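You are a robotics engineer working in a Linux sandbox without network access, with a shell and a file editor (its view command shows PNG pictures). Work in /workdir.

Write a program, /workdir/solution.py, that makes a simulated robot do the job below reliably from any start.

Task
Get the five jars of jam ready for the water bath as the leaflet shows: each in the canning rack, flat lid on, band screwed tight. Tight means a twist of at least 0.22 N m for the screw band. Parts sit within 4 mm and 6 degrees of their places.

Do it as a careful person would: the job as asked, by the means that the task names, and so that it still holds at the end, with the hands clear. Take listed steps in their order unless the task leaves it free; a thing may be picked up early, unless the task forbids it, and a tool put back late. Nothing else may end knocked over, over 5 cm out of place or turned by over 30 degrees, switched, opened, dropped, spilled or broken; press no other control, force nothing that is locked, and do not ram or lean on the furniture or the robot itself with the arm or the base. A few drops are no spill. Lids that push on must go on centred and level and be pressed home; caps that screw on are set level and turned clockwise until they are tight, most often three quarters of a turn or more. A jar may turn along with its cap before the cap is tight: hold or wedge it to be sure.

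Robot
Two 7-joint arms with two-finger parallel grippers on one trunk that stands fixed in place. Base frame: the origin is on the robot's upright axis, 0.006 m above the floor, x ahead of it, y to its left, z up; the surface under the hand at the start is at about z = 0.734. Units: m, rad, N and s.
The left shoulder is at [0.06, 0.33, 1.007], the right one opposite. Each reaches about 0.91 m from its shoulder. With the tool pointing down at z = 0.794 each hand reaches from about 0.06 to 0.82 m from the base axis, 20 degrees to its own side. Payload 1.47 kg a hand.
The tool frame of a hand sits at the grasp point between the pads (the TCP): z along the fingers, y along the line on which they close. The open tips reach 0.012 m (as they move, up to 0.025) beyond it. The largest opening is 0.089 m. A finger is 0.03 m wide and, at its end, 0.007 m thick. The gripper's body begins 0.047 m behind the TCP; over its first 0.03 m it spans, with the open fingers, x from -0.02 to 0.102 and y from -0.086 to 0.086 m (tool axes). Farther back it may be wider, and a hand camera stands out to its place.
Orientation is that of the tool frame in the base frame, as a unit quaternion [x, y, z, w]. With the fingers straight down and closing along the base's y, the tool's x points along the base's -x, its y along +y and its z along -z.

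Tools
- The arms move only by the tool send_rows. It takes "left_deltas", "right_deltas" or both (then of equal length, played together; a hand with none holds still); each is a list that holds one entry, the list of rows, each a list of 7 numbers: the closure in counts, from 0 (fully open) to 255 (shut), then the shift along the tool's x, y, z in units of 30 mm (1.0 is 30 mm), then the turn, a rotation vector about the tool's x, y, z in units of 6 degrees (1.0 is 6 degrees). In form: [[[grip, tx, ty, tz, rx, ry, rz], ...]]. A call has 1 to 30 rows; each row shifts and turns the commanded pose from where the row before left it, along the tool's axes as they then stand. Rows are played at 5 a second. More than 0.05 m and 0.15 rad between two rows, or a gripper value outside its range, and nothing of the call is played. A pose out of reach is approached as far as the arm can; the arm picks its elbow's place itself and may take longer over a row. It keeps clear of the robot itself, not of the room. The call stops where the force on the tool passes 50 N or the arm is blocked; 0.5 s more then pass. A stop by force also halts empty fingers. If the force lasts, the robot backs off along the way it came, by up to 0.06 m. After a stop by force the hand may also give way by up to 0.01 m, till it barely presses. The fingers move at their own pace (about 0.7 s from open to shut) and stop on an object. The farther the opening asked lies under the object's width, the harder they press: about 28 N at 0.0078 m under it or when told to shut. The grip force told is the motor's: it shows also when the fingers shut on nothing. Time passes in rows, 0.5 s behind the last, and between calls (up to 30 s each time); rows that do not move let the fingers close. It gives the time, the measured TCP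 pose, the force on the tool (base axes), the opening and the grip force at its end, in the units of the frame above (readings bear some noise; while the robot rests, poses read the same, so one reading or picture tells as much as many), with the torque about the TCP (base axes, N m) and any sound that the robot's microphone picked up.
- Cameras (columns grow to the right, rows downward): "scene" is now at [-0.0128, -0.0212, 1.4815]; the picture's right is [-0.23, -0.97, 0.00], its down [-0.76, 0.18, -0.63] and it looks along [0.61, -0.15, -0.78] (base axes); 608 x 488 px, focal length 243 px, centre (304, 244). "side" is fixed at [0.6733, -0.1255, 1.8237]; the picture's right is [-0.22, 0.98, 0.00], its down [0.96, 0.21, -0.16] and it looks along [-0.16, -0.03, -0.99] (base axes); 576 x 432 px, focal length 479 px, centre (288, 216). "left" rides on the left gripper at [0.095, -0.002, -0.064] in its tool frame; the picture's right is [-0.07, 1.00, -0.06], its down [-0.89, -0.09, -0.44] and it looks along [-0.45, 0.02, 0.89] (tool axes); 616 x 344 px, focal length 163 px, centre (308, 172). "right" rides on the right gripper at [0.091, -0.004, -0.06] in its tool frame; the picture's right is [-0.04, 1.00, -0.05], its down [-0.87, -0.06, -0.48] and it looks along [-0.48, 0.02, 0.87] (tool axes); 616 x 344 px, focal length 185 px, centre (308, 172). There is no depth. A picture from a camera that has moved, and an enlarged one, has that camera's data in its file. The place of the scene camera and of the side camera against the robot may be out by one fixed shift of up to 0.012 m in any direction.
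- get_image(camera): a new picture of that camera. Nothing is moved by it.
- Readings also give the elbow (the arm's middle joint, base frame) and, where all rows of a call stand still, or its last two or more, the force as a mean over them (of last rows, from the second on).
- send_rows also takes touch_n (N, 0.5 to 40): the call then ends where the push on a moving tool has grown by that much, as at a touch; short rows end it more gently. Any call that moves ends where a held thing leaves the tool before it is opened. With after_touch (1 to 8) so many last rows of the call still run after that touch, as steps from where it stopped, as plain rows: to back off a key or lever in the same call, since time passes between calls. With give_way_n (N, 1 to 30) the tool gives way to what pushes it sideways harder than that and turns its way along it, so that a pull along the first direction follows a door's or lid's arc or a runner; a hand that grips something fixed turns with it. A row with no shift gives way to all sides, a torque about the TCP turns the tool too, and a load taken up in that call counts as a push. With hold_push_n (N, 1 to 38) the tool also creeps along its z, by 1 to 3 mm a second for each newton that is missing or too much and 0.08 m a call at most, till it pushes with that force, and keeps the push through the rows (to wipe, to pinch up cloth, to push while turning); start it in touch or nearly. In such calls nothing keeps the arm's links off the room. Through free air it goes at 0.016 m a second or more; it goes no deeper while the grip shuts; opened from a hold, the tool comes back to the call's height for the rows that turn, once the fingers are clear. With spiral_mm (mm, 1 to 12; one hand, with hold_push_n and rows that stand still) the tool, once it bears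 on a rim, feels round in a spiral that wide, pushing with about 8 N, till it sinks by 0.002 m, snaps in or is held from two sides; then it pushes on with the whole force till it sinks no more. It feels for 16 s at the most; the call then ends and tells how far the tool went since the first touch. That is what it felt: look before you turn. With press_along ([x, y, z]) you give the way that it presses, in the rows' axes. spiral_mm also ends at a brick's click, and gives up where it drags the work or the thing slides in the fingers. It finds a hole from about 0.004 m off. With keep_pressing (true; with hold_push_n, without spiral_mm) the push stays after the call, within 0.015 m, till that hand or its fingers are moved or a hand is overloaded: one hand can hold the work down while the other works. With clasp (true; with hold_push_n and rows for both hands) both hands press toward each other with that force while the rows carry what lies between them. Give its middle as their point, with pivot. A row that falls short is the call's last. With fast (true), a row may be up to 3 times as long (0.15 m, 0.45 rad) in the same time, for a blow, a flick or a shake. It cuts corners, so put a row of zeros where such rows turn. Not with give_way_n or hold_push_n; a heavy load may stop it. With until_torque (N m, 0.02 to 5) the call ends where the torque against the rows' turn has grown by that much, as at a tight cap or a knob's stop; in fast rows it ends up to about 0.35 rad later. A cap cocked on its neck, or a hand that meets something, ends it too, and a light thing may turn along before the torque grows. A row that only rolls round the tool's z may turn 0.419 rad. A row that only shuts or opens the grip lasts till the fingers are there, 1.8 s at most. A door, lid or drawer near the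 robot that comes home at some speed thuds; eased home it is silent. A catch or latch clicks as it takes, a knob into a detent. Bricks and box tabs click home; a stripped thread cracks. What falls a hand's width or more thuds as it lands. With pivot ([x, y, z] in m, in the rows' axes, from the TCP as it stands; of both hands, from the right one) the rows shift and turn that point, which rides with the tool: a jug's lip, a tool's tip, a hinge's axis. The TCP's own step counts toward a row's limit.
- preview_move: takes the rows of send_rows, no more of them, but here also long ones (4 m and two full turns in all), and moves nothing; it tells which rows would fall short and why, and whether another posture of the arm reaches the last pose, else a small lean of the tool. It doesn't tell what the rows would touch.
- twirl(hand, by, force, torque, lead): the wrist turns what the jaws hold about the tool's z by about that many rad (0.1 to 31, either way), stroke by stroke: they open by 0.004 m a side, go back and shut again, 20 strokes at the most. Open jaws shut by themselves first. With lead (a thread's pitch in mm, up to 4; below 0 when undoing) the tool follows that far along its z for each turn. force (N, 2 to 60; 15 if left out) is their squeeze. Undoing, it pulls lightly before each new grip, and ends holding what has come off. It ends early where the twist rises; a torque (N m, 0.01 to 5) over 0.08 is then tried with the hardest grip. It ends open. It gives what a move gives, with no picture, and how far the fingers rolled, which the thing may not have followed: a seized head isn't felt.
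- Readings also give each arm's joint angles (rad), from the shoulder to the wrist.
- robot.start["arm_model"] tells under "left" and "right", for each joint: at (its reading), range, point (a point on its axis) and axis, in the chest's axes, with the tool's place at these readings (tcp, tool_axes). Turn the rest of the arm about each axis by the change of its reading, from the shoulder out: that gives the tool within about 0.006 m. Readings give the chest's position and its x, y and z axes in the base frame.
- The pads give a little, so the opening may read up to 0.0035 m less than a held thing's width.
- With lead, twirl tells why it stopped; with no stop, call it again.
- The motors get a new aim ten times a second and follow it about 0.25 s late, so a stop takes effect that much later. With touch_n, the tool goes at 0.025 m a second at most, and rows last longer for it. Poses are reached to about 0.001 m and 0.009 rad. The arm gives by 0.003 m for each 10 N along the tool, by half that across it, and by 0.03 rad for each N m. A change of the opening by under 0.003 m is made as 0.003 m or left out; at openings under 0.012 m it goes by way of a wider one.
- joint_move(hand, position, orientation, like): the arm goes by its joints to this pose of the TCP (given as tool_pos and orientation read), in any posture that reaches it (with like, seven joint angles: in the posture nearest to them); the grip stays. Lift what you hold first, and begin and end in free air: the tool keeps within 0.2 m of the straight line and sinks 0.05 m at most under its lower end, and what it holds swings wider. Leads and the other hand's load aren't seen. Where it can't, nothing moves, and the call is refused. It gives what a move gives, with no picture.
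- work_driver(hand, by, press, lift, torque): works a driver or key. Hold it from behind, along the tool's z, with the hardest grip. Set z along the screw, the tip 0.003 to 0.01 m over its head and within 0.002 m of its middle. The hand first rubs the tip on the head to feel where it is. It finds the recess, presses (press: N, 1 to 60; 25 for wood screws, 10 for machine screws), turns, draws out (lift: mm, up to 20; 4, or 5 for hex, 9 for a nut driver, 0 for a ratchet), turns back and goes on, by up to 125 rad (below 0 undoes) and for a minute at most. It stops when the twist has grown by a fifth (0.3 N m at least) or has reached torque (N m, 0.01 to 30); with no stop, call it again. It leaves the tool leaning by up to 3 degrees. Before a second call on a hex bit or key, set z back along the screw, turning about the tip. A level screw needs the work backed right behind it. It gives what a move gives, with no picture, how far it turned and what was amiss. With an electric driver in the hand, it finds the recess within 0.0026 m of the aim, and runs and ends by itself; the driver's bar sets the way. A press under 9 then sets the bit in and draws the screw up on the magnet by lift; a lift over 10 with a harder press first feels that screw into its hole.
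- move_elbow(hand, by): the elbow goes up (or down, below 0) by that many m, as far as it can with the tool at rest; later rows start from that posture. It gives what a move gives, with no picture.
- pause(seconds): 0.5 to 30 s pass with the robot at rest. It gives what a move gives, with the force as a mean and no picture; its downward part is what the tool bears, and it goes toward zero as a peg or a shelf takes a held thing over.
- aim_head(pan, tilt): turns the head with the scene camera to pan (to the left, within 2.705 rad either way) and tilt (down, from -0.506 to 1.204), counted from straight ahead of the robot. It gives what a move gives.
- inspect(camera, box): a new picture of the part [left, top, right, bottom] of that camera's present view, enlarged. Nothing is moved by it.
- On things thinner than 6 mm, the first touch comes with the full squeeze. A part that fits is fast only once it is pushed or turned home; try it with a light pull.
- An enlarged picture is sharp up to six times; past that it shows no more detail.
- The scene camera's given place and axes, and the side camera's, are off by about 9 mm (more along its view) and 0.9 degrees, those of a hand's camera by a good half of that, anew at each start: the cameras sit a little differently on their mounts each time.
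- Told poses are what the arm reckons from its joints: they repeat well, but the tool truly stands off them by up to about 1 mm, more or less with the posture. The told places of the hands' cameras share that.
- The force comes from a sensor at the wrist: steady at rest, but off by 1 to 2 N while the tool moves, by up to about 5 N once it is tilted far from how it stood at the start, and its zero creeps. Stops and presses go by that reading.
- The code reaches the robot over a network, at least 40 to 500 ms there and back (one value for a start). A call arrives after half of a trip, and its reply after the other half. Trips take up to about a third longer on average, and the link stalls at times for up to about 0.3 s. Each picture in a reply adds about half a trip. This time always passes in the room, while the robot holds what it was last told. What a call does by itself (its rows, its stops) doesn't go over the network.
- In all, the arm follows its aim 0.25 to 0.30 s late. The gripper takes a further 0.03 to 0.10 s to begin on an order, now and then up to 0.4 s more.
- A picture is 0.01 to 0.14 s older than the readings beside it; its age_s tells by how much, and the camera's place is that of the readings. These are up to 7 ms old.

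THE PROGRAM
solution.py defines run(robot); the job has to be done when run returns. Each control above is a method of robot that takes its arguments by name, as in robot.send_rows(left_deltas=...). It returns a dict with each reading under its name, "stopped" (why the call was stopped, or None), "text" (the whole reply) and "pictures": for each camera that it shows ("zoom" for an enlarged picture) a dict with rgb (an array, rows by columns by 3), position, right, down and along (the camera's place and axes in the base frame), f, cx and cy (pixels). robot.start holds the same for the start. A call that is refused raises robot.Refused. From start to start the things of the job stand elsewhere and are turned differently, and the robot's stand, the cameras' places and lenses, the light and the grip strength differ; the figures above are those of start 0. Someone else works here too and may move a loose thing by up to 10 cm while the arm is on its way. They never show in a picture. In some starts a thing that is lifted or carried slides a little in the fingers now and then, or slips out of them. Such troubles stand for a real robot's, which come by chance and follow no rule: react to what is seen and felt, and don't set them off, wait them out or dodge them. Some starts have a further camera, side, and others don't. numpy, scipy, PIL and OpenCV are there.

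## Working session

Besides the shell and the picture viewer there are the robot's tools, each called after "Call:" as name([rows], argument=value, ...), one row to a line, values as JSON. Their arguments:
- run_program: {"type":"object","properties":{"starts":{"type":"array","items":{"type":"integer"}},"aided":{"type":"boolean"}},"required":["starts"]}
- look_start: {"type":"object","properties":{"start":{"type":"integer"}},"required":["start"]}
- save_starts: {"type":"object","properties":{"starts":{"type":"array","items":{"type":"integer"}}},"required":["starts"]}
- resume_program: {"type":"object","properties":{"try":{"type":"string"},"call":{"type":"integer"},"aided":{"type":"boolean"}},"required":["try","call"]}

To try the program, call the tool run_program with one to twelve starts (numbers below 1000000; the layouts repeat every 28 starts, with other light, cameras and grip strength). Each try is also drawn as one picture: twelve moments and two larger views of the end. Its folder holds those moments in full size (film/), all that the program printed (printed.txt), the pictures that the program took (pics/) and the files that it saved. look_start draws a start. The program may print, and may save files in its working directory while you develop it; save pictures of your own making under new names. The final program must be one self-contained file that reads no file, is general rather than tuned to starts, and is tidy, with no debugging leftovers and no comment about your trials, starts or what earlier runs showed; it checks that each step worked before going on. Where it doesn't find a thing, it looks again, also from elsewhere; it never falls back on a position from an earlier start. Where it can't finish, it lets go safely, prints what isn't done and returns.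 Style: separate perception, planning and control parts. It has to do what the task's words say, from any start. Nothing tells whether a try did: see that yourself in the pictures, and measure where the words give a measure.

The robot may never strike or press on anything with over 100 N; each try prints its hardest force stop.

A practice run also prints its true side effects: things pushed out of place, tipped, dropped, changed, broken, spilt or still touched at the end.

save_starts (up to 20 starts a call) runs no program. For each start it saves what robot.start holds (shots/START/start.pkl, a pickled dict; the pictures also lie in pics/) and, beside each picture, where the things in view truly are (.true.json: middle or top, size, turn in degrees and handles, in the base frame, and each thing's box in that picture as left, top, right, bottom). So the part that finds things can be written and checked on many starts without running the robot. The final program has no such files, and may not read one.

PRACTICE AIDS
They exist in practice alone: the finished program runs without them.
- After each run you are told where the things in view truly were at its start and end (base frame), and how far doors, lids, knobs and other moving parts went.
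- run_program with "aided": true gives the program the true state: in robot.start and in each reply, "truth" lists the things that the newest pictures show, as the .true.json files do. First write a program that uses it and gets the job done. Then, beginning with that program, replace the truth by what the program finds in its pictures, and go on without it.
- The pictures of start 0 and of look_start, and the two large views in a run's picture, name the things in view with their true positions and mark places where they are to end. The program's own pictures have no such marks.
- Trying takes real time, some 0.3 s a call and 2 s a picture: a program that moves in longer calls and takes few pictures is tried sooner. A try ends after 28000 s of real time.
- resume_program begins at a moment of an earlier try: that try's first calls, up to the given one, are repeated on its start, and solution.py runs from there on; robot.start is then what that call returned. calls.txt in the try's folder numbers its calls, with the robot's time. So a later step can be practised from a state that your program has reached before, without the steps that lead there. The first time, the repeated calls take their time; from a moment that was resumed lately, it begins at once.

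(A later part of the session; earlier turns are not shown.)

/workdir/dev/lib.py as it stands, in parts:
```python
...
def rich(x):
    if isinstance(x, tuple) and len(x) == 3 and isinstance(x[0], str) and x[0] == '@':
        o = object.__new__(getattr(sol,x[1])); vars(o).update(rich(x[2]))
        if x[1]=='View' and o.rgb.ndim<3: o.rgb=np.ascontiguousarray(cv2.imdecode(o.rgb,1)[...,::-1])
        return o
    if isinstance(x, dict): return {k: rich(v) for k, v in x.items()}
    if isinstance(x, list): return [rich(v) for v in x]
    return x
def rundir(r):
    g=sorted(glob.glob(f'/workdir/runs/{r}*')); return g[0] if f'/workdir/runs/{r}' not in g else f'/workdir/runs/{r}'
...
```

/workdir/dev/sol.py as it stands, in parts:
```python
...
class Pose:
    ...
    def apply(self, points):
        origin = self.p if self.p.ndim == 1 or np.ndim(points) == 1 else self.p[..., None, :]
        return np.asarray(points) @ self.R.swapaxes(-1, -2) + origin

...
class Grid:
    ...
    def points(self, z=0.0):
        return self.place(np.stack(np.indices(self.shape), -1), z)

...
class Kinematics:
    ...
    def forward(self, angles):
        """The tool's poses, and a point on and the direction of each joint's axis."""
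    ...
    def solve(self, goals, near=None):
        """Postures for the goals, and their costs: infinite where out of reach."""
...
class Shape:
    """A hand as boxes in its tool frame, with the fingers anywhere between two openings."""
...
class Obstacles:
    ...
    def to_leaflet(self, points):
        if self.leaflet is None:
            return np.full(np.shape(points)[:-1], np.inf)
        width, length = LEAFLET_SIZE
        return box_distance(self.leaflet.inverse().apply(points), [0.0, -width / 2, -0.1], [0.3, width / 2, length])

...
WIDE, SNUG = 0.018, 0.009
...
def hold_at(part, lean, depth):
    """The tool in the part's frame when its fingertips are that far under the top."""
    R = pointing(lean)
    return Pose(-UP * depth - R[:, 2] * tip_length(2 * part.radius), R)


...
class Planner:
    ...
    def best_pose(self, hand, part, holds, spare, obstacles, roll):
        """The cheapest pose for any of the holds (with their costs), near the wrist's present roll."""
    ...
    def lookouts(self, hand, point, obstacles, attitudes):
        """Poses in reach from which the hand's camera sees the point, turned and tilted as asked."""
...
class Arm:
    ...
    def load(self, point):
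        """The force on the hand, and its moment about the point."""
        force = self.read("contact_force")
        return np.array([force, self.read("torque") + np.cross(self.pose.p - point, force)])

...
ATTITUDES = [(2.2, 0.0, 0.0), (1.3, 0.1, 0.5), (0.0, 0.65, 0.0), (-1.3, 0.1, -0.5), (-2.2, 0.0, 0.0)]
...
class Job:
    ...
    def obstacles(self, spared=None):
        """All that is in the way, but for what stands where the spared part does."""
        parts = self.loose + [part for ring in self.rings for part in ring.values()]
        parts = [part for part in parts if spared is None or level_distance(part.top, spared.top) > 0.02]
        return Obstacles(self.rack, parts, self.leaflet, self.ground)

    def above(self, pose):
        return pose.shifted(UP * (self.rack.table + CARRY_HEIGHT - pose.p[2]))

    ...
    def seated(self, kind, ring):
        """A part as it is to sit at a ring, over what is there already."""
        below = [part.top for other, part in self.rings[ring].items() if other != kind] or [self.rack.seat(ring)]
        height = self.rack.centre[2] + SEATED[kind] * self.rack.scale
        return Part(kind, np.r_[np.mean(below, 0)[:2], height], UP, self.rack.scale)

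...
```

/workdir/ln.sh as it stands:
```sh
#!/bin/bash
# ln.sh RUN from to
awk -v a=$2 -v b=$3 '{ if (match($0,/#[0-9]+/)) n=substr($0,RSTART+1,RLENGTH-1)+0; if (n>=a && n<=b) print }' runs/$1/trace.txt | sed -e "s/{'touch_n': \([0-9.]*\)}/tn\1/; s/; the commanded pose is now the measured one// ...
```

```bash
cd /workdir && sed -n 6,9p runs/018_start12/calls.txt | cut -c1-400; grep -n "^ *55[23]" runs/018_start15/calls.txt | cut -c1-400; grep -h "confirm>look lid" runs/018*/trace.txt | sed 's/.*moved \[\([^]]*\)\] tilt \([0-9.]*\).*/\1 \2/' | awk '{printf "%.1f\n", sqrt($1*$1+$2*$2)}' | sort -n | tr '\n' ' '
```

```text
6 12.5 s joint_move
7 12.6 s inspect
8 17.3 s joint_move
9 17.4 s inspect
552:552 902.1 s joint_move
553:553 908.8 s send_rows
0.2 0.2 0.3 0.3 0.3 0.4 0.4 0.4 0.4 0.4 0.4 0.4 0.5 0.6 0.7 0.7 0.7 0.7 0.7 0.8 0.8 0.8 0.8 0.9 0.9 0.9 0.9 0.9 0.9 0.9 0.9 1.0 1.0 1.0 1.0 1.0 1.1 1.1 1.1 1.1 1.2 1.3 1.3 1.3 1.3 1.4 1.4 1.4 1.5 1.7 1.8 3.3 
```

```bash
cd /workdir && cat >> dev/lib.py <<'E'
class FakeRobot:
    class Refused(Exception): pass
    def __init__(s,start): s.start=start
def job_at(r,n):
    P=pickle.load(open(rundir(r)+'/points.pkl','rb'))
    n=max(k for k in P if k!='start' and k<=n); st=rich(P[n])
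    J=Job(FakeRobot(P['start'])); vars(J).update(st['job']); J.cameras.errors=st['errors']; J.arms['left'].readings.update(st['readings'])
    return J
E
cat > dev/t.py <<'E'
from lib import *
J=job_at('018_start12',20)
K=J.planner.kinematics['left']
ps=list(J.planner.lookouts('left',J.rack.centre,J.obstacles(),ATTITUDES))
qs=[K.solve(p[None])[0][0] for p in ps]
for p,q in zip(ps,qs): print(p.p,q)
P=K.forward(np.linspace(qs[0],qs[1],7))
print(P[0].p, P[1][:,3])
J=job_at('018_start8',160)
print(J.leaflet.p,J.leaflet.R[:,1],J.rack.centre)
K=J.planner.kinematics['left']; ob=J.obstacles()
import re
L=[l for l in open('runs/018_start8/trace.txt') if l.startswith('#164 ')][0]
q=np.array(re.search(r'q \[([^\]]*)\]',L)[1].split(),float); print(q)
skin=Shape(J.planner.cameras['left'],.05,.08).points
place=J.seated('jar',1); g=J.above(J.planner.best_pose('left',place,[(hold_at(place,0,.031),0)],SNUG,J.obstacles(place),q[6]))
q2=K.solve(g[None])[0][0]; print(q2)
P=K.forward(np.linspace(q,q2,9))[0]; print(np.c_[P.p,ob.to_leaflet(P.apply(skin)).min(1)]*100)
E
python dev/t.py; ./ln.sh 018_start15 566 572 | cut -c1-200
```

```text
[ 0.48 -0.22  0.91] [ 0.92  0.88 -0.    0.91 -0.    1.35  2.24]
[ 0.43 -0.26  0.91] [ 1.22  0.95 -0.12  0.86 -0.42  1.39  1.66]
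[ 0.45 -0.15  0.91] [ 0.89  0.29 -0.    2.16 -0.    0.04  0.  ]
[ 0.56 -0.15  0.91] [ 0.55  0.95  0.12  0.86  0.42  1.39 -1.66]
[ 0.51 -0.19  0.91] [ 0.85  0.88 -0.    0.91 -0.    1.35 -2.24]
[[ 0.48 -0.22  0.91]
 [ 0.47 -0.22  0.9 ]
 [ 0.46 -0.23  0.9 ]
 [ 0.45 -0.23  0.9 ]
 [ 0.45 -0.24  0.9 ]
 [ 0.44 -0.25  0.9 ]
 [ 0.43 -0.26  0.91]] [[0.22 0.12 1.15]
 [0.21 0.12 1.15]
 [0.2  0.11 1.15]
 [0.19 0.1  1.14]
 [0.18 0.09 1.14]
 [0.17 0.09 1.14]
 [0.16 0.08 1.13]]
[0.64 0.07 0.74] [-0.03  1.    0.  ] [0.46 0.07 0.74]
[-0.1  0.6  0.   1.4 -0.   1.2 -2.2]
[ 0.43  0.06 -0.    2.16  0.    0.92 -2.19]
[[67.1  39.1  89.64  5.09]
 [65.87 35.02 90.12  1.74]
 [64.26 31.12 90.5   2.36]
 [62.3  27.46 90.78  4.22]
 [60.02 24.06 90.96  6.54]
 [57.45 20.96 91.02  9.06]
 [54.64 18.18 90.98 11.75]
 [51.63 15.74 90.82 14.57]
 [48.46 13.66 90.54 17.48]]
#566 t926 l pick>travel>go joint_move [0.6076 0.5132 0.9171] F [-0.5 0.4 0.3] T [-0.07 -0.06 -0.02] R [-16.1 -0.2] o 0.0787 0.2 q [-0.2 0.4 -0. 1.8 -0.3 1. -1.6] 
#567 t932 l pick>approach>feel 22 tn4.0 [0.6076 0.5125 0.8119] F [-0.6 0.6 0.3] T [-0.1 -0.07 -0.02] R [-16. 0.4] o 0.0787 0.0 q [-0.2 0.5 -0.1 1.8 -0.4 0.8 -1.6] 
 #568 fit pick>check>look band [608.2 518.3 770.7] moved [ 0.1 -0.2 -0.3] tilt 0.5 score 0.78 band | ERR [ 0.2 -0.8 -0.4] tilt 0 yaw 37 jar -17.0
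#569 t933 l pick>settle>move 2 [0.6085 0.5126 0.8109] F [-0.5 0.6 0.2] T [-0.11 -0.06 -0.01] R [-16.2 -0.1] o 0.0787 0.1 q [-0.2 0.5 -0.1 1.8 -0.4 0.7 -1.5] 
#570 t936 l pick>feel 10 tn3.0 [0.6087 0.5127 0.7811] F [-0.4 0.5 0.2] T [-0.09 -0.05 -0.01] R [-16.2 -0.1] o 0.0787 0.1 q [-0.2 0.6 -0.1 1.8 -0.4 0.7 -1.5] 
 #571 fit pick>check>look band [608.3 518.4 770.4] moved [ 0.1 0.1 -0.3] tilt 0.2 score 0.84 None | ERR [ 0.3 -0.7 -0.7] tilt 0 yaw 37 jar -17.0
#572 t938 l pick>grip 1 [0.6085 0.5125 0.7812] F [-0.6 0.5 0.4] T [-0.09 -0.08 -0.02] R [-15.7 -0.1] o 0.0608 27.8 q [-0.2 0.6 -0.1 1.9 -0.4 0.7 -1.5] 
```

```bash
cd /workdir && wc -l src/*.py dev/*.py && cat src/0_common.py src/1_views.py
```

```text
   200 src/0_common.py
   229 src/1_views.py
   236 src/2_parts.py
   327 src/3_model.py
   156 src/4_control.py
   454 src/5_job.py
    57 dev/base.py
    21 dev/e1.py
    57 dev/e2.py
    31 dev/e3.py
    20 dev/e4.py
    24 dev/e5.py
    30 dev/e6.py
    39 dev/e7.py
    65 dev/e8.py
     9 dev/ed.py
    25 dev/grid.py
   112 dev/harness.py
    38 dev/lib.py
    13 dev/press.py
    28 dev/r1.py
    11 dev/rackmove.py
     8 dev/show.py
    22 dev/slides.py
  1602 dev/sol.py
    14 dev/strokes.py
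    18 dev/t.py
    14 dev/t_cand.py
    18 dev/t_fit.py
    11 dev/t_leaf.py
    37 dev/t_map.py
    40 dev/t_plan.py
    18 dev/t_rack.py
    14 dev/t_res.py
    20 dev/t_ring.py
    21 dev/t_ring2.py
    20 dev/t_survey.py
    27 dev/t_twist.py
    22 dev/t_twist2.py
     7 dev/v1.py
    20 dev/v2.py
     9 dev/v3.py
    27 dev/x_torque.py
    11 dev/yaws.py
  4182 total
"""Get five jars of jam ready for the water bath.

The steps follow the leaflet: every jar into a ring of the rack, a flat lid on
every jar, then a band screwed tight on every jar. For the final twist one hand
holds the lid down, so that the jar cannot turn along, while the other turns.

Parts of the file: geometry, perception, planning, control, the job.
"""
from dataclasses import dataclass, replace
from itertools import product

import cv2
import numpy as np
from scipy import ndimage
from scipy.optimize import least_squares, linear_sum_assignment
from scipy.spatial import cKDTree
from scipy.spatial.transform import Rotation

# =============================================================================
# Geometry
# =============================================================================

HANDS = ("left", "right")
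SIDE = {"left": 1.0, "right": -1.0}
OTHER = {"left": "right", "right": "left"}
X, Y, UP = np.eye(3)
COUNT = 5

# Shapes of the kit in m. All share one scale factor, measured on the rack.
PLATE_RADIUS = 0.1095
PLATE_THICKNESS = 0.007
HOLE_RADII = 0.0231 + 0.01385 * np.arange(6)
HOLES_PER_CIRCLE = 30
HOLE_PHASE = np.radians(-3.0)
RING_CIRCLE = 0.0714
RING_RADIUS = 0.032
RING_HEIGHT = 0.028
KNOB_RADIUS = 0.011
KNOB_HEIGHT = 0.045
BOARD_THICKNESS = 0.008
PEG_HEIGHT = 0.0115
LEAFLET_LEAN = 0.5
LEAFLET_SIZE = (0.42, 0.31)
RADIUS = {"jar": 0.0273, "lid": 0.0247, "band": 0.0278}
HEIGHT = {"jar": 0.0645, "lid": 0.0039, "band": 0.0147}
JAR_PROFILE = [(0.025, 0.0), (0.0273, 0.014), (0.0273, 0.04)]
LID_RECESS = 0.0015

PAD_HALF_WIDTH = 0.016
TURN_STEP = 0.14
CARRY_HEIGHT = 0.17
HOVER = 0.03
PRESS_OPENING = 0.018
TWIST_STROKE = 0.3


class Mishap(Exception):
    """A step didn't work out as planned."""


def unit(vector):
    return np.asarray(vector, float) / max(np.linalg.norm(vector), 1e-12)


def wrap(angle):
    return (angle + np.pi) % (2 * np.pi) - np.pi


def azimuth(vector):
    return np.arctan2(vector[1], vector[0])


def heading(angle):
    """Level unit vectors for one or more azimuths."""
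    return np.stack([np.cos(angle), np.sin(angle), np.zeros_like(angle)], -1)


def turn(vectors):
    """Rotation matrices for one or more rotation vectors."""
    vectors = np.asarray(vectors, float)
    if vectors.ndim == 1:
        return cv2.Rodrigues(vectors)[0]
    return Rotation.from_rotvec(vectors.reshape(-1, 3)).as_matrix().reshape(*vectors.shape, 3)


def rotvec(matrices):
    return Rotation.from_matrix(matrices.reshape(-1, 3, 3)).as_rotvec().reshape(matrices.shape[:-1])


def about(axis, angles):
    return turn(np.multiply.outer(angles, axis))


def tilt_to(axis):
    """The shortest rotation that takes the vertical to the axis."""
    normal = np.array([-axis[1], axis[0], 0.0])
    angle = np.arctan2(np.linalg.norm(normal), axis[2])
    return turn(unit(normal if normal.any() else X) * angle)


def level_distance(a, b):
    return float(np.hypot(a[0] - b[0], a[1] - b[1]))


@dataclass
class Pose:
    """A frame, or an array of frames: the origin p, and the axes as the columns of R."""
    p: np.ndarray
    R: np.ndarray

    def __post_init__(self):
        shape = np.broadcast_shapes(np.shape(self.p), self.R.shape[:-1])
        self.p, self.R = np.broadcast_to(self.p, shape), np.broadcast_to(self.R, shape + (3,))

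    def __getitem__(self, index):
        return Pose(self.p[index], self.R[index])

    def __len__(self):
        return len(self.p)

    def __matmul__(self, other):
        return Pose(self.p + (self.R @ other.p[..., None])[..., 0], self.R @ other.R)

    @classmethod
    def join(cls, poses):
        return cls(np.vstack([pose.p for pose in poses]), np.vstack([pose.R.reshape(-1, 3, 3) for pose in poses]))

    def inverse(self):
        back = self.R.swapaxes(-1, -2)
        return Pose(-(back @ self.p[..., None])[..., 0], back)

    def apply(self, points):
        origin = self.p if self.p.ndim == 1 or np.ndim(points) == 1 else self.p[..., None, :]
        return np.asarray(points) @ self.R.swapaxes(-1, -2) + origin

    def shifted(self, shift):
        return Pose(self.p + shift, self.R)

    def swung(self, centre, angles):
        """This frame turned about the vertical through the centre."""
        return Pose(centre, about(UP, angles)) @ self.shifted(-centre)


@dataclass(eq=False)
class Part:
    """A jar, lid or band: the middle of its top and its axis (foot to top)."""
    kind: str
    top: np.ndarray
    axis: np.ndarray
    scale: float
    score: float = 0.0
    failures: int = 0

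    @property
    def radius(self):
        return RADIUS[self.kind] * self.scale

    @property
    def height(self):
        return HEIGHT[self.kind] * self.scale

    @property
    def middle(self):
        return self.top - self.axis * self.height / 2

    @property
    def tilt(self):
        return float(np.arccos(np.clip(self.axis[2], -1.0, 1.0)))

    @property
    def frame(self):
        return Pose(self.top, tilt_to(self.axis))

    def moved(self, pose):
        return replace(self, top=pose.apply(self.top), axis=pose.R @ self.axis)


@dataclass
class Rack:
    """The rack: the middle of its plate's top and the azimuth of ring 0."""
    centre: np.ndarray
    yaw: float
    scale: float

    @property
    def table(self):
        return self.centre[2] - PLATE_THICKNESS * self.scale

    def covers(self, place):
        return level_distance(place, self.centre) < PLATE_RADIUS * self.scale

    def seat(self, ring):
        """The point of the plate under the middle of a ring."""
        return self.centre + RING_CIRCLE * self.scale * heading(self.yaw + 2 * np.pi * ring / COUNT)

    def holes(self):
        steps = np.arange(HOLES_PER_CIRCLE) + 0.5 * np.arange(len(HOLE_RADII))[:, None]
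        ways = heading(self.yaw + HOLE_PHASE + 2 * np.pi * steps / HOLES_PER_CIRCLE)
        return self.centre + self.scale * (HOLE_RADII[:, None, None] * ways).reshape(-1, 3)


# =============================================================================
# Perception: pictures
# =============================================================================

@dataclass
class View:
    """A picture with its camera: the pose's axes are right, down and along."""
    camera: str
    rgb: np.ndarray
    pose: Pose
    f: float
    centre: np.ndarray

    @classmethod
    def of(cls, camera, picture):
        axes = np.array([picture["right"], picture["down"], picture["along"]], float).T
        pose = Pose(np.array(picture["position"], float), Rotation.from_matrix(axes).as_matrix())
        centre = np.array([picture["cx"], picture["cy"]], float) - 0.5
        return cls(camera, np.ascontiguousarray(picture["rgb"]), pose, float(picture["f"]), centre)

    @property
    def size(self):
        return np.array(self.rgb.shape[1::-1])

    def corrected(self, error):
        """This view with a mounting error (shift and turn in camera axes) taken out."""
        return replace(self, pose=self.pose @ Pose(error[:3], turn(error[3:])))

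    def project(self, points):
        local = (np.asarray(points) - self.pose.p) @ self.pose.R
        return self.centre + self.f * local[..., :2] / np.maximum(local[..., 2:], 1e-3)

    def shows(self, pixels, border=2):
        return ((pixels >= border) & (pixels < self.size - 1 - border)).all(-1)

    def on_plane(self, pixels, z):
        local = (np.asarray(pixels, float) - self.centre) / self.f
        rays = local @ self.pose.R[:, :2].T + self.pose.R[:, 2]
        return self.pose.p + rays * (z - self.pose.p[2]) / np.minimum(rays[..., 2:], -1e-3)

    def pixel_size(self, point):
        return float((point - self.pose.p) @ self.pose.R[:, 2]) / self.f

    def aimed(self, point, half, step):
        """The same view turned to the point and cut to a square, one step a pixel there."""
        local = self.pose.inverse().apply(point)
        middle = int(half / step)
        aimed = View(self.camera, self.rgb, Pose(self.pose.p, self.pose.R @ tilt_to(unit(local))),
                     np.linalg.norm(local) / step, np.array([middle, middle], float))
        steps = np.arange(-middle, middle + 1) / aimed.f
        rays = np.dstack([*np.meshgrid(steps, steps), np.ones((len(steps),) * 2)])
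        blur = np.clip(0.4 * step / max(self.pixel_size(point), 1e-6), 0.3, 3.0)
        rgb = sample(cv2.GaussianBlur(self.rgb, (0, 0), blur), self.project(aimed.pose.apply(rays)))
        return replace(aimed, rgb=rgb)


class Grid:
    """A raster over the table: rows run along x, columns along y."""

    def __init__(self, centre, half, step):
        self.low = np.asarray(centre[:2], float) - half
        self.step = step
        self.shape = tuple(np.broadcast_to(np.round(2 * np.asarray(half) / step), 2).astype(int) + 1)

    def place(self, cells, z=0.0):
        xy = self.low + np.asarray(cells) * self.step
        return np.concatenate([xy, np.full(xy.shape[:-1] + (1,), z)], -1)

    def points(self, z=0.0):
        return self.place(np.stack(np.indices(self.shape), -1), z)

    def cells(self, points):
        cells = np.round((np.asarray(points)[..., :2] - self.low) / self.step).astype(int)
        cells = np.clip(cells, 0, np.array(self.shape) - 1)
        return cells[..., 0], cells[..., 1]

    def picture(self, view, z):
        """The plane at height z as if seen from above."""
        return sample(view.rgb, view.project(self.points(z)))


def sample(image, pixels):
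    """The image at an array of pixel positions (rows by columns by 2)."""
    return cv2.remap(image, np.ascontiguousarray(pixels, np.float32), None, cv2.INTER_LINEAR)


def log_colour(rgb):
    return np.log(rgb.astype(np.float32) + 12.0)


def disc(radius):
    return cv2.getStructuringElement(cv2.MORPH_ELLIPSE, (2 * int(round(radius)) + 1,) * 2)


def peaks(score, spacing, count, least):
    """Cells of the highest maxima that lie at least the spacing apart."""
    score, found = np.array(score, np.float32), []
    while len(found) < count and score.max() > least:
        row, column = np.unravel_index(score.argmax(), score.shape)
        found.append((row, column))
        cv2.circle(score, (int(column), int(row)), int(spacing), float(least) - 1.0, -1)
    return found


# =============================================================================
# Perception: the rack, which also serves to calibrate the cameras
# =============================================================================

def dark_spots(picture, step):
    grey = cv2.GaussianBlur(log_colour(picture).mean(2), (0, 0), 0.7)
    return cv2.morphologyEx(grey, cv2.MORPH_BLACKHAT, disc(0.006 / step))


def rack_candidates(view, z):
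    """Places within reach where small dark spots crowd as the plate's holes do."""
    grid = Grid((0.55, 0.0), np.array([0.35, 0.5]), 0.002)
    spots = (dark_spots(grid.picture(view, z), grid.step) > 0.25).astype(np.float32)
    plate = disc(0.1 / grid.step)
    crowd = cv2.GaussianBlur(cv2.filter2D(spots, -1, plate / plate.sum()), (0, 0), 0.006 / grid.step)
    summits = crowd * (crowd == cv2.dilate(crowd, disc(0.02 / grid.step)))
    places = [grid.place(cell, z) for cell in peaks(summits, 0.05 / grid.step, 6, 0.03)]
    return sorted(places, key=lambda place: level_distance(place, view.pose.p))


def hole_pixels(view, centre):
    """Pixel positions of all hole-like spots round the rack's supposed centre."""
    grid = Grid(centre, 0.15, 0.0006)
    spots = dark_spots(grid.picture(view, centre[2]), grid.step)
    mask = (spots > 0.35) & (spots > 0.5 * cv2.dilate(spots, disc(5)))
    _, _, stats, middles = cv2.connectedComponentsWithStats(mask.astype(np.uint8))
    area = stats[:, cv2.CC_STAT_AREA] * grid.step ** 2
    span = stats[:, [cv2.CC_STAT_WIDTH, cv2.CC_STAT_HEIGHT]].max(1) * grid.step
    keep = (area > 5e-6) & (span < 0.0145) & (area > 0.2 * span ** 2)
    return view.project(grid.place(middles[keep, ::-1], centre[2]))


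def match_pattern(view, pixels, centre, scales, reach):
    """The rack whose holes best fit the spots; its yaw is known up to one hole."""
    spots = view.on_plane(pixels, centre[2])
    spots = (spots[:, 0] + 1j * spots[:, 1]).astype(np.complex64)
    pitch = HOLE_RADII[1] - HOLE_RADII[0]
    best = (0.0, Rack(centre, 0.0, 1.0))
    for half, step in ((reach, 0.0015), (0.0015, 0.0003)):
        places = Grid(best[1].centre, half, step).points(centre[2]).reshape(-1, 3)
        offsets = spots - (places[:, :1] + 1j * places[:, 1:2]).astype(np.complex64)
        radii, phases = np.abs(offsets), np.exp(1j * HOLES_PER_CIRCLE * np.angle(offsets))
        for scale in scales:
            circles = (radii / scale - HOLE_RADII[0]) / pitch
            inside = (circles > -0.5) & (circles < len(HOLE_RADII) - 0.5)
            votes = (phases * (inside * np.cos(np.pi * circles) ** 3)).sum(1)
            top = np.abs(votes).argmax()
            if abs(votes[top]) > best[0]:
                yaw = np.angle(votes[top]) / HOLES_PER_CIRCLE - HOLE_PHASE
                best = (abs(votes[top]), Rack(places[top], float(yaw), float(scale)))
    return best[1]


def nearest_yaw(yaw, near, period):
    return near + (yaw - near + period / 2) % period - period / 2


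@dataclass
class Sighting:
    """Holes of the plate in one view: their numbers and their pixel positions."""
    view: View
    holes: np.ndarray
    pixels: np.ndarray
    rack: Rack

    def misfit(self, rack, view):
        return (view.on_plane(self.pixels, rack.centre[2]) - rack.holes()[self.holes])[:, :2]


def sight_rack(view, guess, scales=(1.0,), reach=0.02):
    """Tell the plate's holes apart in a view; None if the pattern isn't there."""
    pixels = hole_pixels(view, guess.centre)
    if len(pixels) < 15:
        return None
    rack = match_pattern(view, pixels, guess.centre, guess.scale * np.asarray(scales), reach)
    rack.yaw = nearest_yaw(rack.yaw, guess.yaw, 2 * np.pi / HOLES_PER_CIRCLE)
    model = rack.holes()[:, :2]
    spots = np.c_[view.on_plane(pixels, rack.centre[2])[:, :2], np.ones(len(pixels))]
    tree, warp = cKDTree(model), np.eye(3)[:, :2]
    for limit in (0.0025, 0.0015, 0.0009, 0.0007):
        distance, holes = tree.query(spots @ warp)
        good = distance < limit
        if good.sum() < max(15, 0.2 * len(pixels)):
            return None
        warp = np.linalg.lstsq(spots[good], model[holes[good]], rcond=None)[0]
    return Sighting(view, holes[good], pixels[good], rack)


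def calibrate(sightings, guess):
    """Solve for the rack and for each camera's mounting error together."""
    cameras = sorted({sighting.view.camera for sighting in sightings})
    spread = [np.repeat([0.012, 0.012] if camera == "scene" else [0.005, 0.008], 3) for camera in cameras]
    spread = np.concatenate(spread + [np.repeat([0.0004, 0.0012], 3)] * len(sightings))

    def unpack(x):
        rack = Rack(guess.centre + 0.01 * x[:3], guess.yaw + 0.01 * x[3], guess.scale + 0.01 * x[4])
        errors = (x[5:] * spread).reshape(-1, 6)
        return rack, dict(zip(cameras, errors)), errors[len(cameras):]

    def residuals(x):
        rack, mounts, plays = unpack(x)
        misfits = [s.misfit(rack, s.view.corrected(mounts[s.view.camera] + play)).ravel() / 0.0005
                   for s, play in zip(sightings, plays)]
        return np.concatenate(misfits + [x[5:]])

    return unpack(least_squares(residuals, np.zeros(5 + len(spread)), method="lm", xtol=1e-4).x)[:2]


def find_rings(views, rack):
    """The rack turned by whole holes so that its rings lie on edges in the views."""
    angles = np.linspace(0, 2 * np.pi, 90, endpoint=False)
    step = 2 * np.pi / HOLES_PER_CIRCLE
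    choices = [replace(rack, yaw=rack.yaw + step * k) for k in range(-3, 3)]
    scores = np.zeros(len(choices))
    for view in views:
        grey = cv2.GaussianBlur(log_colour(view.rgb).mean(2), (0, 0), 0.7)
        for k, choice in enumerate(choices):
            radii = RING_RADIUS * rack.scale + np.linspace(-0.002, 0.001, 7)
            for ring in range(COUNT):
                middle = choice.seat(ring) + UP * RING_HEIGHT * rack.scale
                across = sample(grey, view.project(middle + radii[:, None, None] * heading(angles)))
                scores[k] += np.minimum(np.ptp(across, axis=0), 0.25).mean()
    return choices[scores.argmax()]
```

```bash
cd /workdir && cat src/2_parts.py
```

```text
# =============================================================================
# Perception: jars, lids and bands, by fitting their outlines to edges
# =============================================================================

# Circles that show as edges: radius, depth under the top, and the span of the
# visible arc in half turns from the side that faces the camera.
CIRCLES = {
    "jar": [(0.0216, 0.0, 0.0, 0.35), (0.0237, 0.0, 0.0, 1.0), (0.0222, 0.0, 0.75, 1.0),
            (0.0216, 0.006, 0.45, 1.0), (0.025, 0.006, 0.0, 0.35), (0.0253, 0.0193, 0.0, 0.25),
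            (0.0271, 0.0628, 0.0, 0.4)],
    "lid": [(0.0247, 0.0, 0.0, 1.0)],
    "band": [(0.0205, 0.0, 0.0, 1.0), (0.0265, 0.0, 0.0, 1.0), (0.0278, 0.0145, 0.0, 0.35)],
}
JAR_WALL = np.linspace(0.022, 0.058, 10)
LEAST_SCORE = 0.35
CERTAIN_SCORE = {"jar": 0.38, "lid": 0.65, "band": 0.4}


def edge_field(rgb):
    """Edges as vectors of their doubled direction, up to 1 long for strong ones."""
    colour = cv2.GaussianBlur(log_colour(rgb), (0, 0), 0.7)
    colour = 2.0 * colour - colour.mean(2, keepdims=True)
    gx, gy = cv2.Sobel(colour, -1, 1, 0, scale=0.3), cv2.Sobel(colour, -1, 0, 1, scale=0.3)
    xx, yy, xy = (gx * gx).sum(2), (gy * gy).sum(2), (gx * gy).sum(2)
    return np.dstack([xx - yy, 2 * xy]) / (xx + yy + 0.07)[..., None]


def doubled(normals):
    x, y = normals[..., 0], normals[..., 1]
    return np.stack([x * x - y * y, 2 * x * y], -1)


def outline(part, view):
    """Points on the part's visible edges, their pixels and the edges' normals there."""
    frame = Pose(part.top, tilt_to(part.axis))
    eye = frame.inverse().apply(view.pose.p)
    steps = np.linspace(-1, 1, 48, endpoint=False) + 1 / 48
    points, tangents = [], []
    for radius, depth, start, end in CIRCLES[part.kind]:
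        angles = azimuth(eye) + np.pi * steps[(abs(steps) > start) & (abs(steps) < end)]
        points.append(radius * heading(angles) - depth * UP)
        tangents.append(heading(angles + np.pi / 2))
    if part.kind == "jar" and np.hypot(*eye[:2]) > 1.5 * part.radius:
        for way in (-1, 1):
            angle = azimuth(eye) + way * np.arccos(part.radius / np.hypot(*eye[:2]))
            points.append(RADIUS["jar"] * heading(angle) - JAR_WALL[:, None] * UP)
            tangents.append(np.tile(UP, (len(JAR_WALL), 1)))
    points = frame.apply(part.scale * np.vstack(points))
    pixels = view.project(points)
    along = view.project(points + 1e-4 * np.vstack(tangents) @ frame.R.T) - pixels
    normals = along[:, ::-1] * [1, -1] / np.maximum(np.linalg.norm(along, axis=1, keepdims=True), 1e-9)
    return points, pixels, normals


class Patch:
    """The edges round a part, resampled as a camera aimed at it would see them."""

    def __init__(self, view, part, step, reach=0.008):
        self.step = max(step, view.pixel_size(part.middle))
        self.view = view.aimed(part.middle, np.hypot(part.radius, part.height / 2) * 1.15 + reach, self.step)
        self.edges = edge_field(self.view.rgb)

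    def slide(self, part):
        """The part shifted across the view to where its outline fits best."""
        _, pixels, normals = outline(part, self.view)
        cells = np.round(pixels).astype(int)
        corner = cells.min(0)
        template = np.zeros((*(np.ptp(cells, axis=0)[::-1] + 1), 2), np.float32)
        if template.shape[0] > len(self.edges) or template.shape[1] > len(self.edges):
            return replace(part, score=0.0)
        template[tuple((cells - corner).T[::-1])] = doubled(normals) / len(cells)
        soft = cv2.GaussianBlur(self.edges, (0, 0), 0.7)
        _, score, _, place = cv2.minMaxLoc(cv2.matchTemplate(soft, template, cv2.TM_CCORR))
        top = self.view.on_plane(self.view.project(part.top) + place - corner, part.top[2])
        return replace(part, top=top, score=score)

    def profiles(self, pixels, normals, offsets):
        across = sample(self.edges, pixels[:, None] + offsets[:, None] * normals[:, None])
        return np.einsum("ikc,ic->ik", across, doubled(normals))

    def score(self, part):
        _, pixels, normals = outline(part, self.view)
        return float(self.profiles(pixels, normals, np.zeros(1)).mean())

    def pulls(self, part, width):
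        """Weighted linear equations that draw the outline to the nearest edges."""
        points, pixels, normals = outline(part, self.view)
        offsets = np.linspace(-2.5, 2.5, 21) * width
        window = np.exp(-0.5 * (offsets / width) ** 2)
        votes = np.maximum(self.profiles(pixels, normals, offsets), 0) ** 2 * window / window.sum()
        mass = votes.sum(1)
        planes = np.c_[normals, -((pixels - self.view.centre) * normals).sum(1) / self.view.f]
        planes = planes @ self.view.pose.R.T
        sizes = (points - self.view.pose.p) @ self.view.pose.R[:, 2] / self.view.f
        rows = np.c_[planes, np.cross(points - part.top, planes), sizes * (votes @ offsets) / (mass + 1e-6)]
        weights = np.sqrt(mass / (mass + 0.08) * 30 / len(points)) / self.step
        return rows * weights[:, None]


def refine(patch, part, guess, spread, widths):
    """Settle the part on the edges, held to the guess's height and axis by their spreads."""
    for width in np.repeat(widths, 4):
        height = np.r_[UP, 0, 0, 0, guess.top[2] - part.top[2]] / spread[0]
        tilt = np.c_[np.zeros((3, 3)), np.eye(3), np.cross(part.axis, guess.axis)] / spread[1]
        damping = np.c_[np.diag([100, 100, 100, 10, 10, 10]), np.zeros(6)]
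        rows = np.vstack([patch.pulls(part, width), height, tilt, damping])
        change = np.linalg.lstsq(rows[:, :6], rows[:, 6], rcond=None)[0]
        part = replace(part, top=part.top + change[:3], axis=turn(change[3:]) @ part.axis)
    return replace(part, score=patch.score(part))


def tilted(part, tilt, count, depth=0.0):
    """The part tilted to several sides, about a point at that depth under its top."""
    sides = heading(2 * np.pi * np.arange(count) / count) @ tilt_to(part.axis).T
    axes = [turn(side * tilt) @ part.axis for side in sides]
    return [replace(part, top=part.top + depth * (axis - part.axis), axis=axis) for axis in axes]


def best_of(parts, count):
    return sorted(parts, key=lambda part: -part.score)[:count]


def fit_part(view, guess, reach=0.012, spread=(0.005, 0.2)):
    """The best fit within reach of the guess, trying heights and tilts as their spreads allow."""
    close = view.camera != "scene"
    coarse, fine = Patch(view, guess, 0.0008, reach), Patch(view, guess, 0.0004, reach + 0.005)
    tries = [guess] + [part for tilt, count in ((0.11, 6), (0.22, 10), (0.33, 14)) if tilt < 2 * spread[1]
                       for part in tilted(guess, tilt, count)]
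    lifts = (0.0, -0.005, 0.005) if close and spread[0] > 0.002 else (0.0,)
    tries = [coarse.slide(replace(part, top=part.top + UP * lift)) for part in tries for lift in lifts]
    best, = best_of([refine(fine, part, guess, spread, [2.0, 1.2]) for part in tries[:1] + best_of(tries[1:], 5)], 1)
    for _ in range(4 if close else 0):
        ray = unit(best.top - view.pose.p)
        tries = [replace(best, top=best.top + ray * shift) for shift in (-0.006, -0.003, 0.0, 0.003, 0.006)]
        tries += tilted(best, 0.07, 4) + tilted(best, 0.04, 4, best.height)
        before, (best,) = best, best_of([refine(fine, part, guess, spread, [1.7, 1.1]) for part in tries], 1)
        if best.score < before.score + 0.01:
            break
    return best


def kind_by_colour(view, part):
    """What the colours of the top's middle and of its margin suggest, or None."""
    frame = Pose(part.top, tilt_to(part.axis))
    radii = np.array([0.005, 0.010, 0.015, 0.019, 0.023]) * part.scale
    points = frame.apply(radii[:, None, None] * heading(np.linspace(0, 2 * np.pi, 24, endpoint=False)))
    colours = sample(view.rgb, view.project(points)) + 4.0
    middle, margin = np.median(colours[:3], (0, 1)), np.median(colours[-1], 0)
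    if (colours[:4, :, 0] > 1.9 * colours[:4, :, 1]).mean() > 0.2:
        return "jar"
    if np.abs(np.log(middle / margin)).max() < 0.25 and margin[2] > 0.85 * margin[1] > 0.65 * margin[0]:
        return "lid"
    if margin[2] < 0.7 * margin[1] or margin[0] > 215:
        return "band"
    return None


def is_seen(view, part):
    """Whether a fit is to be believed where such a part is expected. A bare jar has a lid's outline."""
    return (part.score > LEAST_SCORE and part.tilt < 0.6 and view.shows(outline(part, view)[1]).mean() > 0.7
            and not (part.kind == "lid" and kind_by_colour(view, part) == "jar"))


def is_certain(view, part):
    return is_seen(view, part) and part.score > CERTAIN_SCORE[part.kind] and kind_by_colour(view, part) == part.kind


def round_places(view, centre, half, z, radius):
    """Places in the plane at height z that have a round edge of about that radius."""
    grid = Grid(centre, half, 0.0013)
    edges = edge_field(grid.picture(view, z))
    steps = np.arange(-26, 27) * grid.step
    offsets = np.dstack(np.meshgrid(steps, steps))
    distance = np.linalg.norm(offsets, axis=2, keepdims=True) + 1e-9
    ring = np.exp(-0.5 * ((distance - radius) / 0.003) ** 2)
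    kernel = (doubled(offsets / distance) * ring / ring.sum()).astype(np.float32)
    roundness = sum(cv2.filter2D(edges[..., c], -1, kernel[..., c]) for c in (0, 1))
    return [grid.place(cell, z) for cell in peaks(roundness, 0.025 / grid.step, 40, 0.08)]


def find_parts(view, like, half, allowed):
    """All parts like the given one within half a square's side of it, best first."""
    found = []
    for place in round_places(view, like.top, half, like.top[2], 0.023 * like.scale):
        guess = replace(like, top=place, axis=UP)
        fresh = all(level_distance(place, part.top) > 0.03 for part in found)
        if fresh and allowed(place) and kind_by_colour(view, guess) in (like.kind, None):
            part = fit_part(view, guess, 0.008)
            if is_certain(view, part) and all(level_distance(part.top, other.top) > 0.03 for other in found):
                found.append(part)
    return best_of(found, len(found))


# =============================================================================
# Perception: what else stands on the table
# =============================================================================

def find_leaflet(view, rack):
    """The leaflet's frame, at the middle of its white lower edge behind the rack, or None."""
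    white = log_colour(view.rgb).min(2)
    origin = np.r_[rack.centre[:2], rack.table]
    distances, contrast, leaflet = np.arange(0.10, 0.35, 0.002), 0.1, None
    for angle in np.radians(np.arange(-40, 41)):
        lines = (origin + distances[:, None, None] * heading(angle)
                 + np.linspace(-0.15, 0.15, 31)[:, None] * heading(angle + np.pi / 2))
        shades = sample(white, view.project(lines))
        steps = np.percentile(shades[5:] - shades[:-5], 30, axis=1)
        if steps.max() > contrast:
            contrast = steps.max()
            leaflet = Pose(lines[steps.argmax() + 2, 15], about(UP, angle) @ about(Y, LEAFLET_LEAN))
    if leaflet is None:
        return None
    across, width = np.linspace(-0.42, 0.42, 169), round(LEAFLET_SIZE[0] / 0.005)
    sheet = np.dstack(np.broadcast_arrays(0.0, across, np.linspace(0.005, 0.12, 24)[:, None]))
    steps = np.median(np.gradient(sample(white, view.project(leaflet.apply(sheet))), axis=1), axis=0)
    right = ndimage.uniform_filter1d(steps[:-width] - steps[width:], 3).argmax()
    return leaflet.shifted(leaflet.R[:, 1] * across[right + width // 2])


class Ground:
    """The height of the table top and of the wooden boards on it."""

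    def __init__(self, view, rack):
        self.grid = Grid(rack.centre, np.array([0.45, 0.75]), 0.002)
        colour = log_colour(self.grid.picture(view, rack.table + BOARD_THICKNESS))
        warmth = cv2.medianBlur(colour[..., 0] - colour[..., 2], 3)
        near = np.abs(self.grid.points()[..., :2] - rack.centre[:2]) < [0.15, 0.5]
        wood = (warmth > np.mean(np.percentile(warmth[near.all(2)], [25, 75]))).astype(np.uint8)
        wood = cv2.morphologyEx(wood, cv2.MORPH_OPEN, disc(7))
        wood = cv2.dilate(ndimage.binary_fill_holes(wood).astype(np.uint8), disc(2))
        self.heights = rack.table + BOARD_THICKNESS * wood

    def height(self, points):
        return self.heights[self.grid.cells(points)]
```

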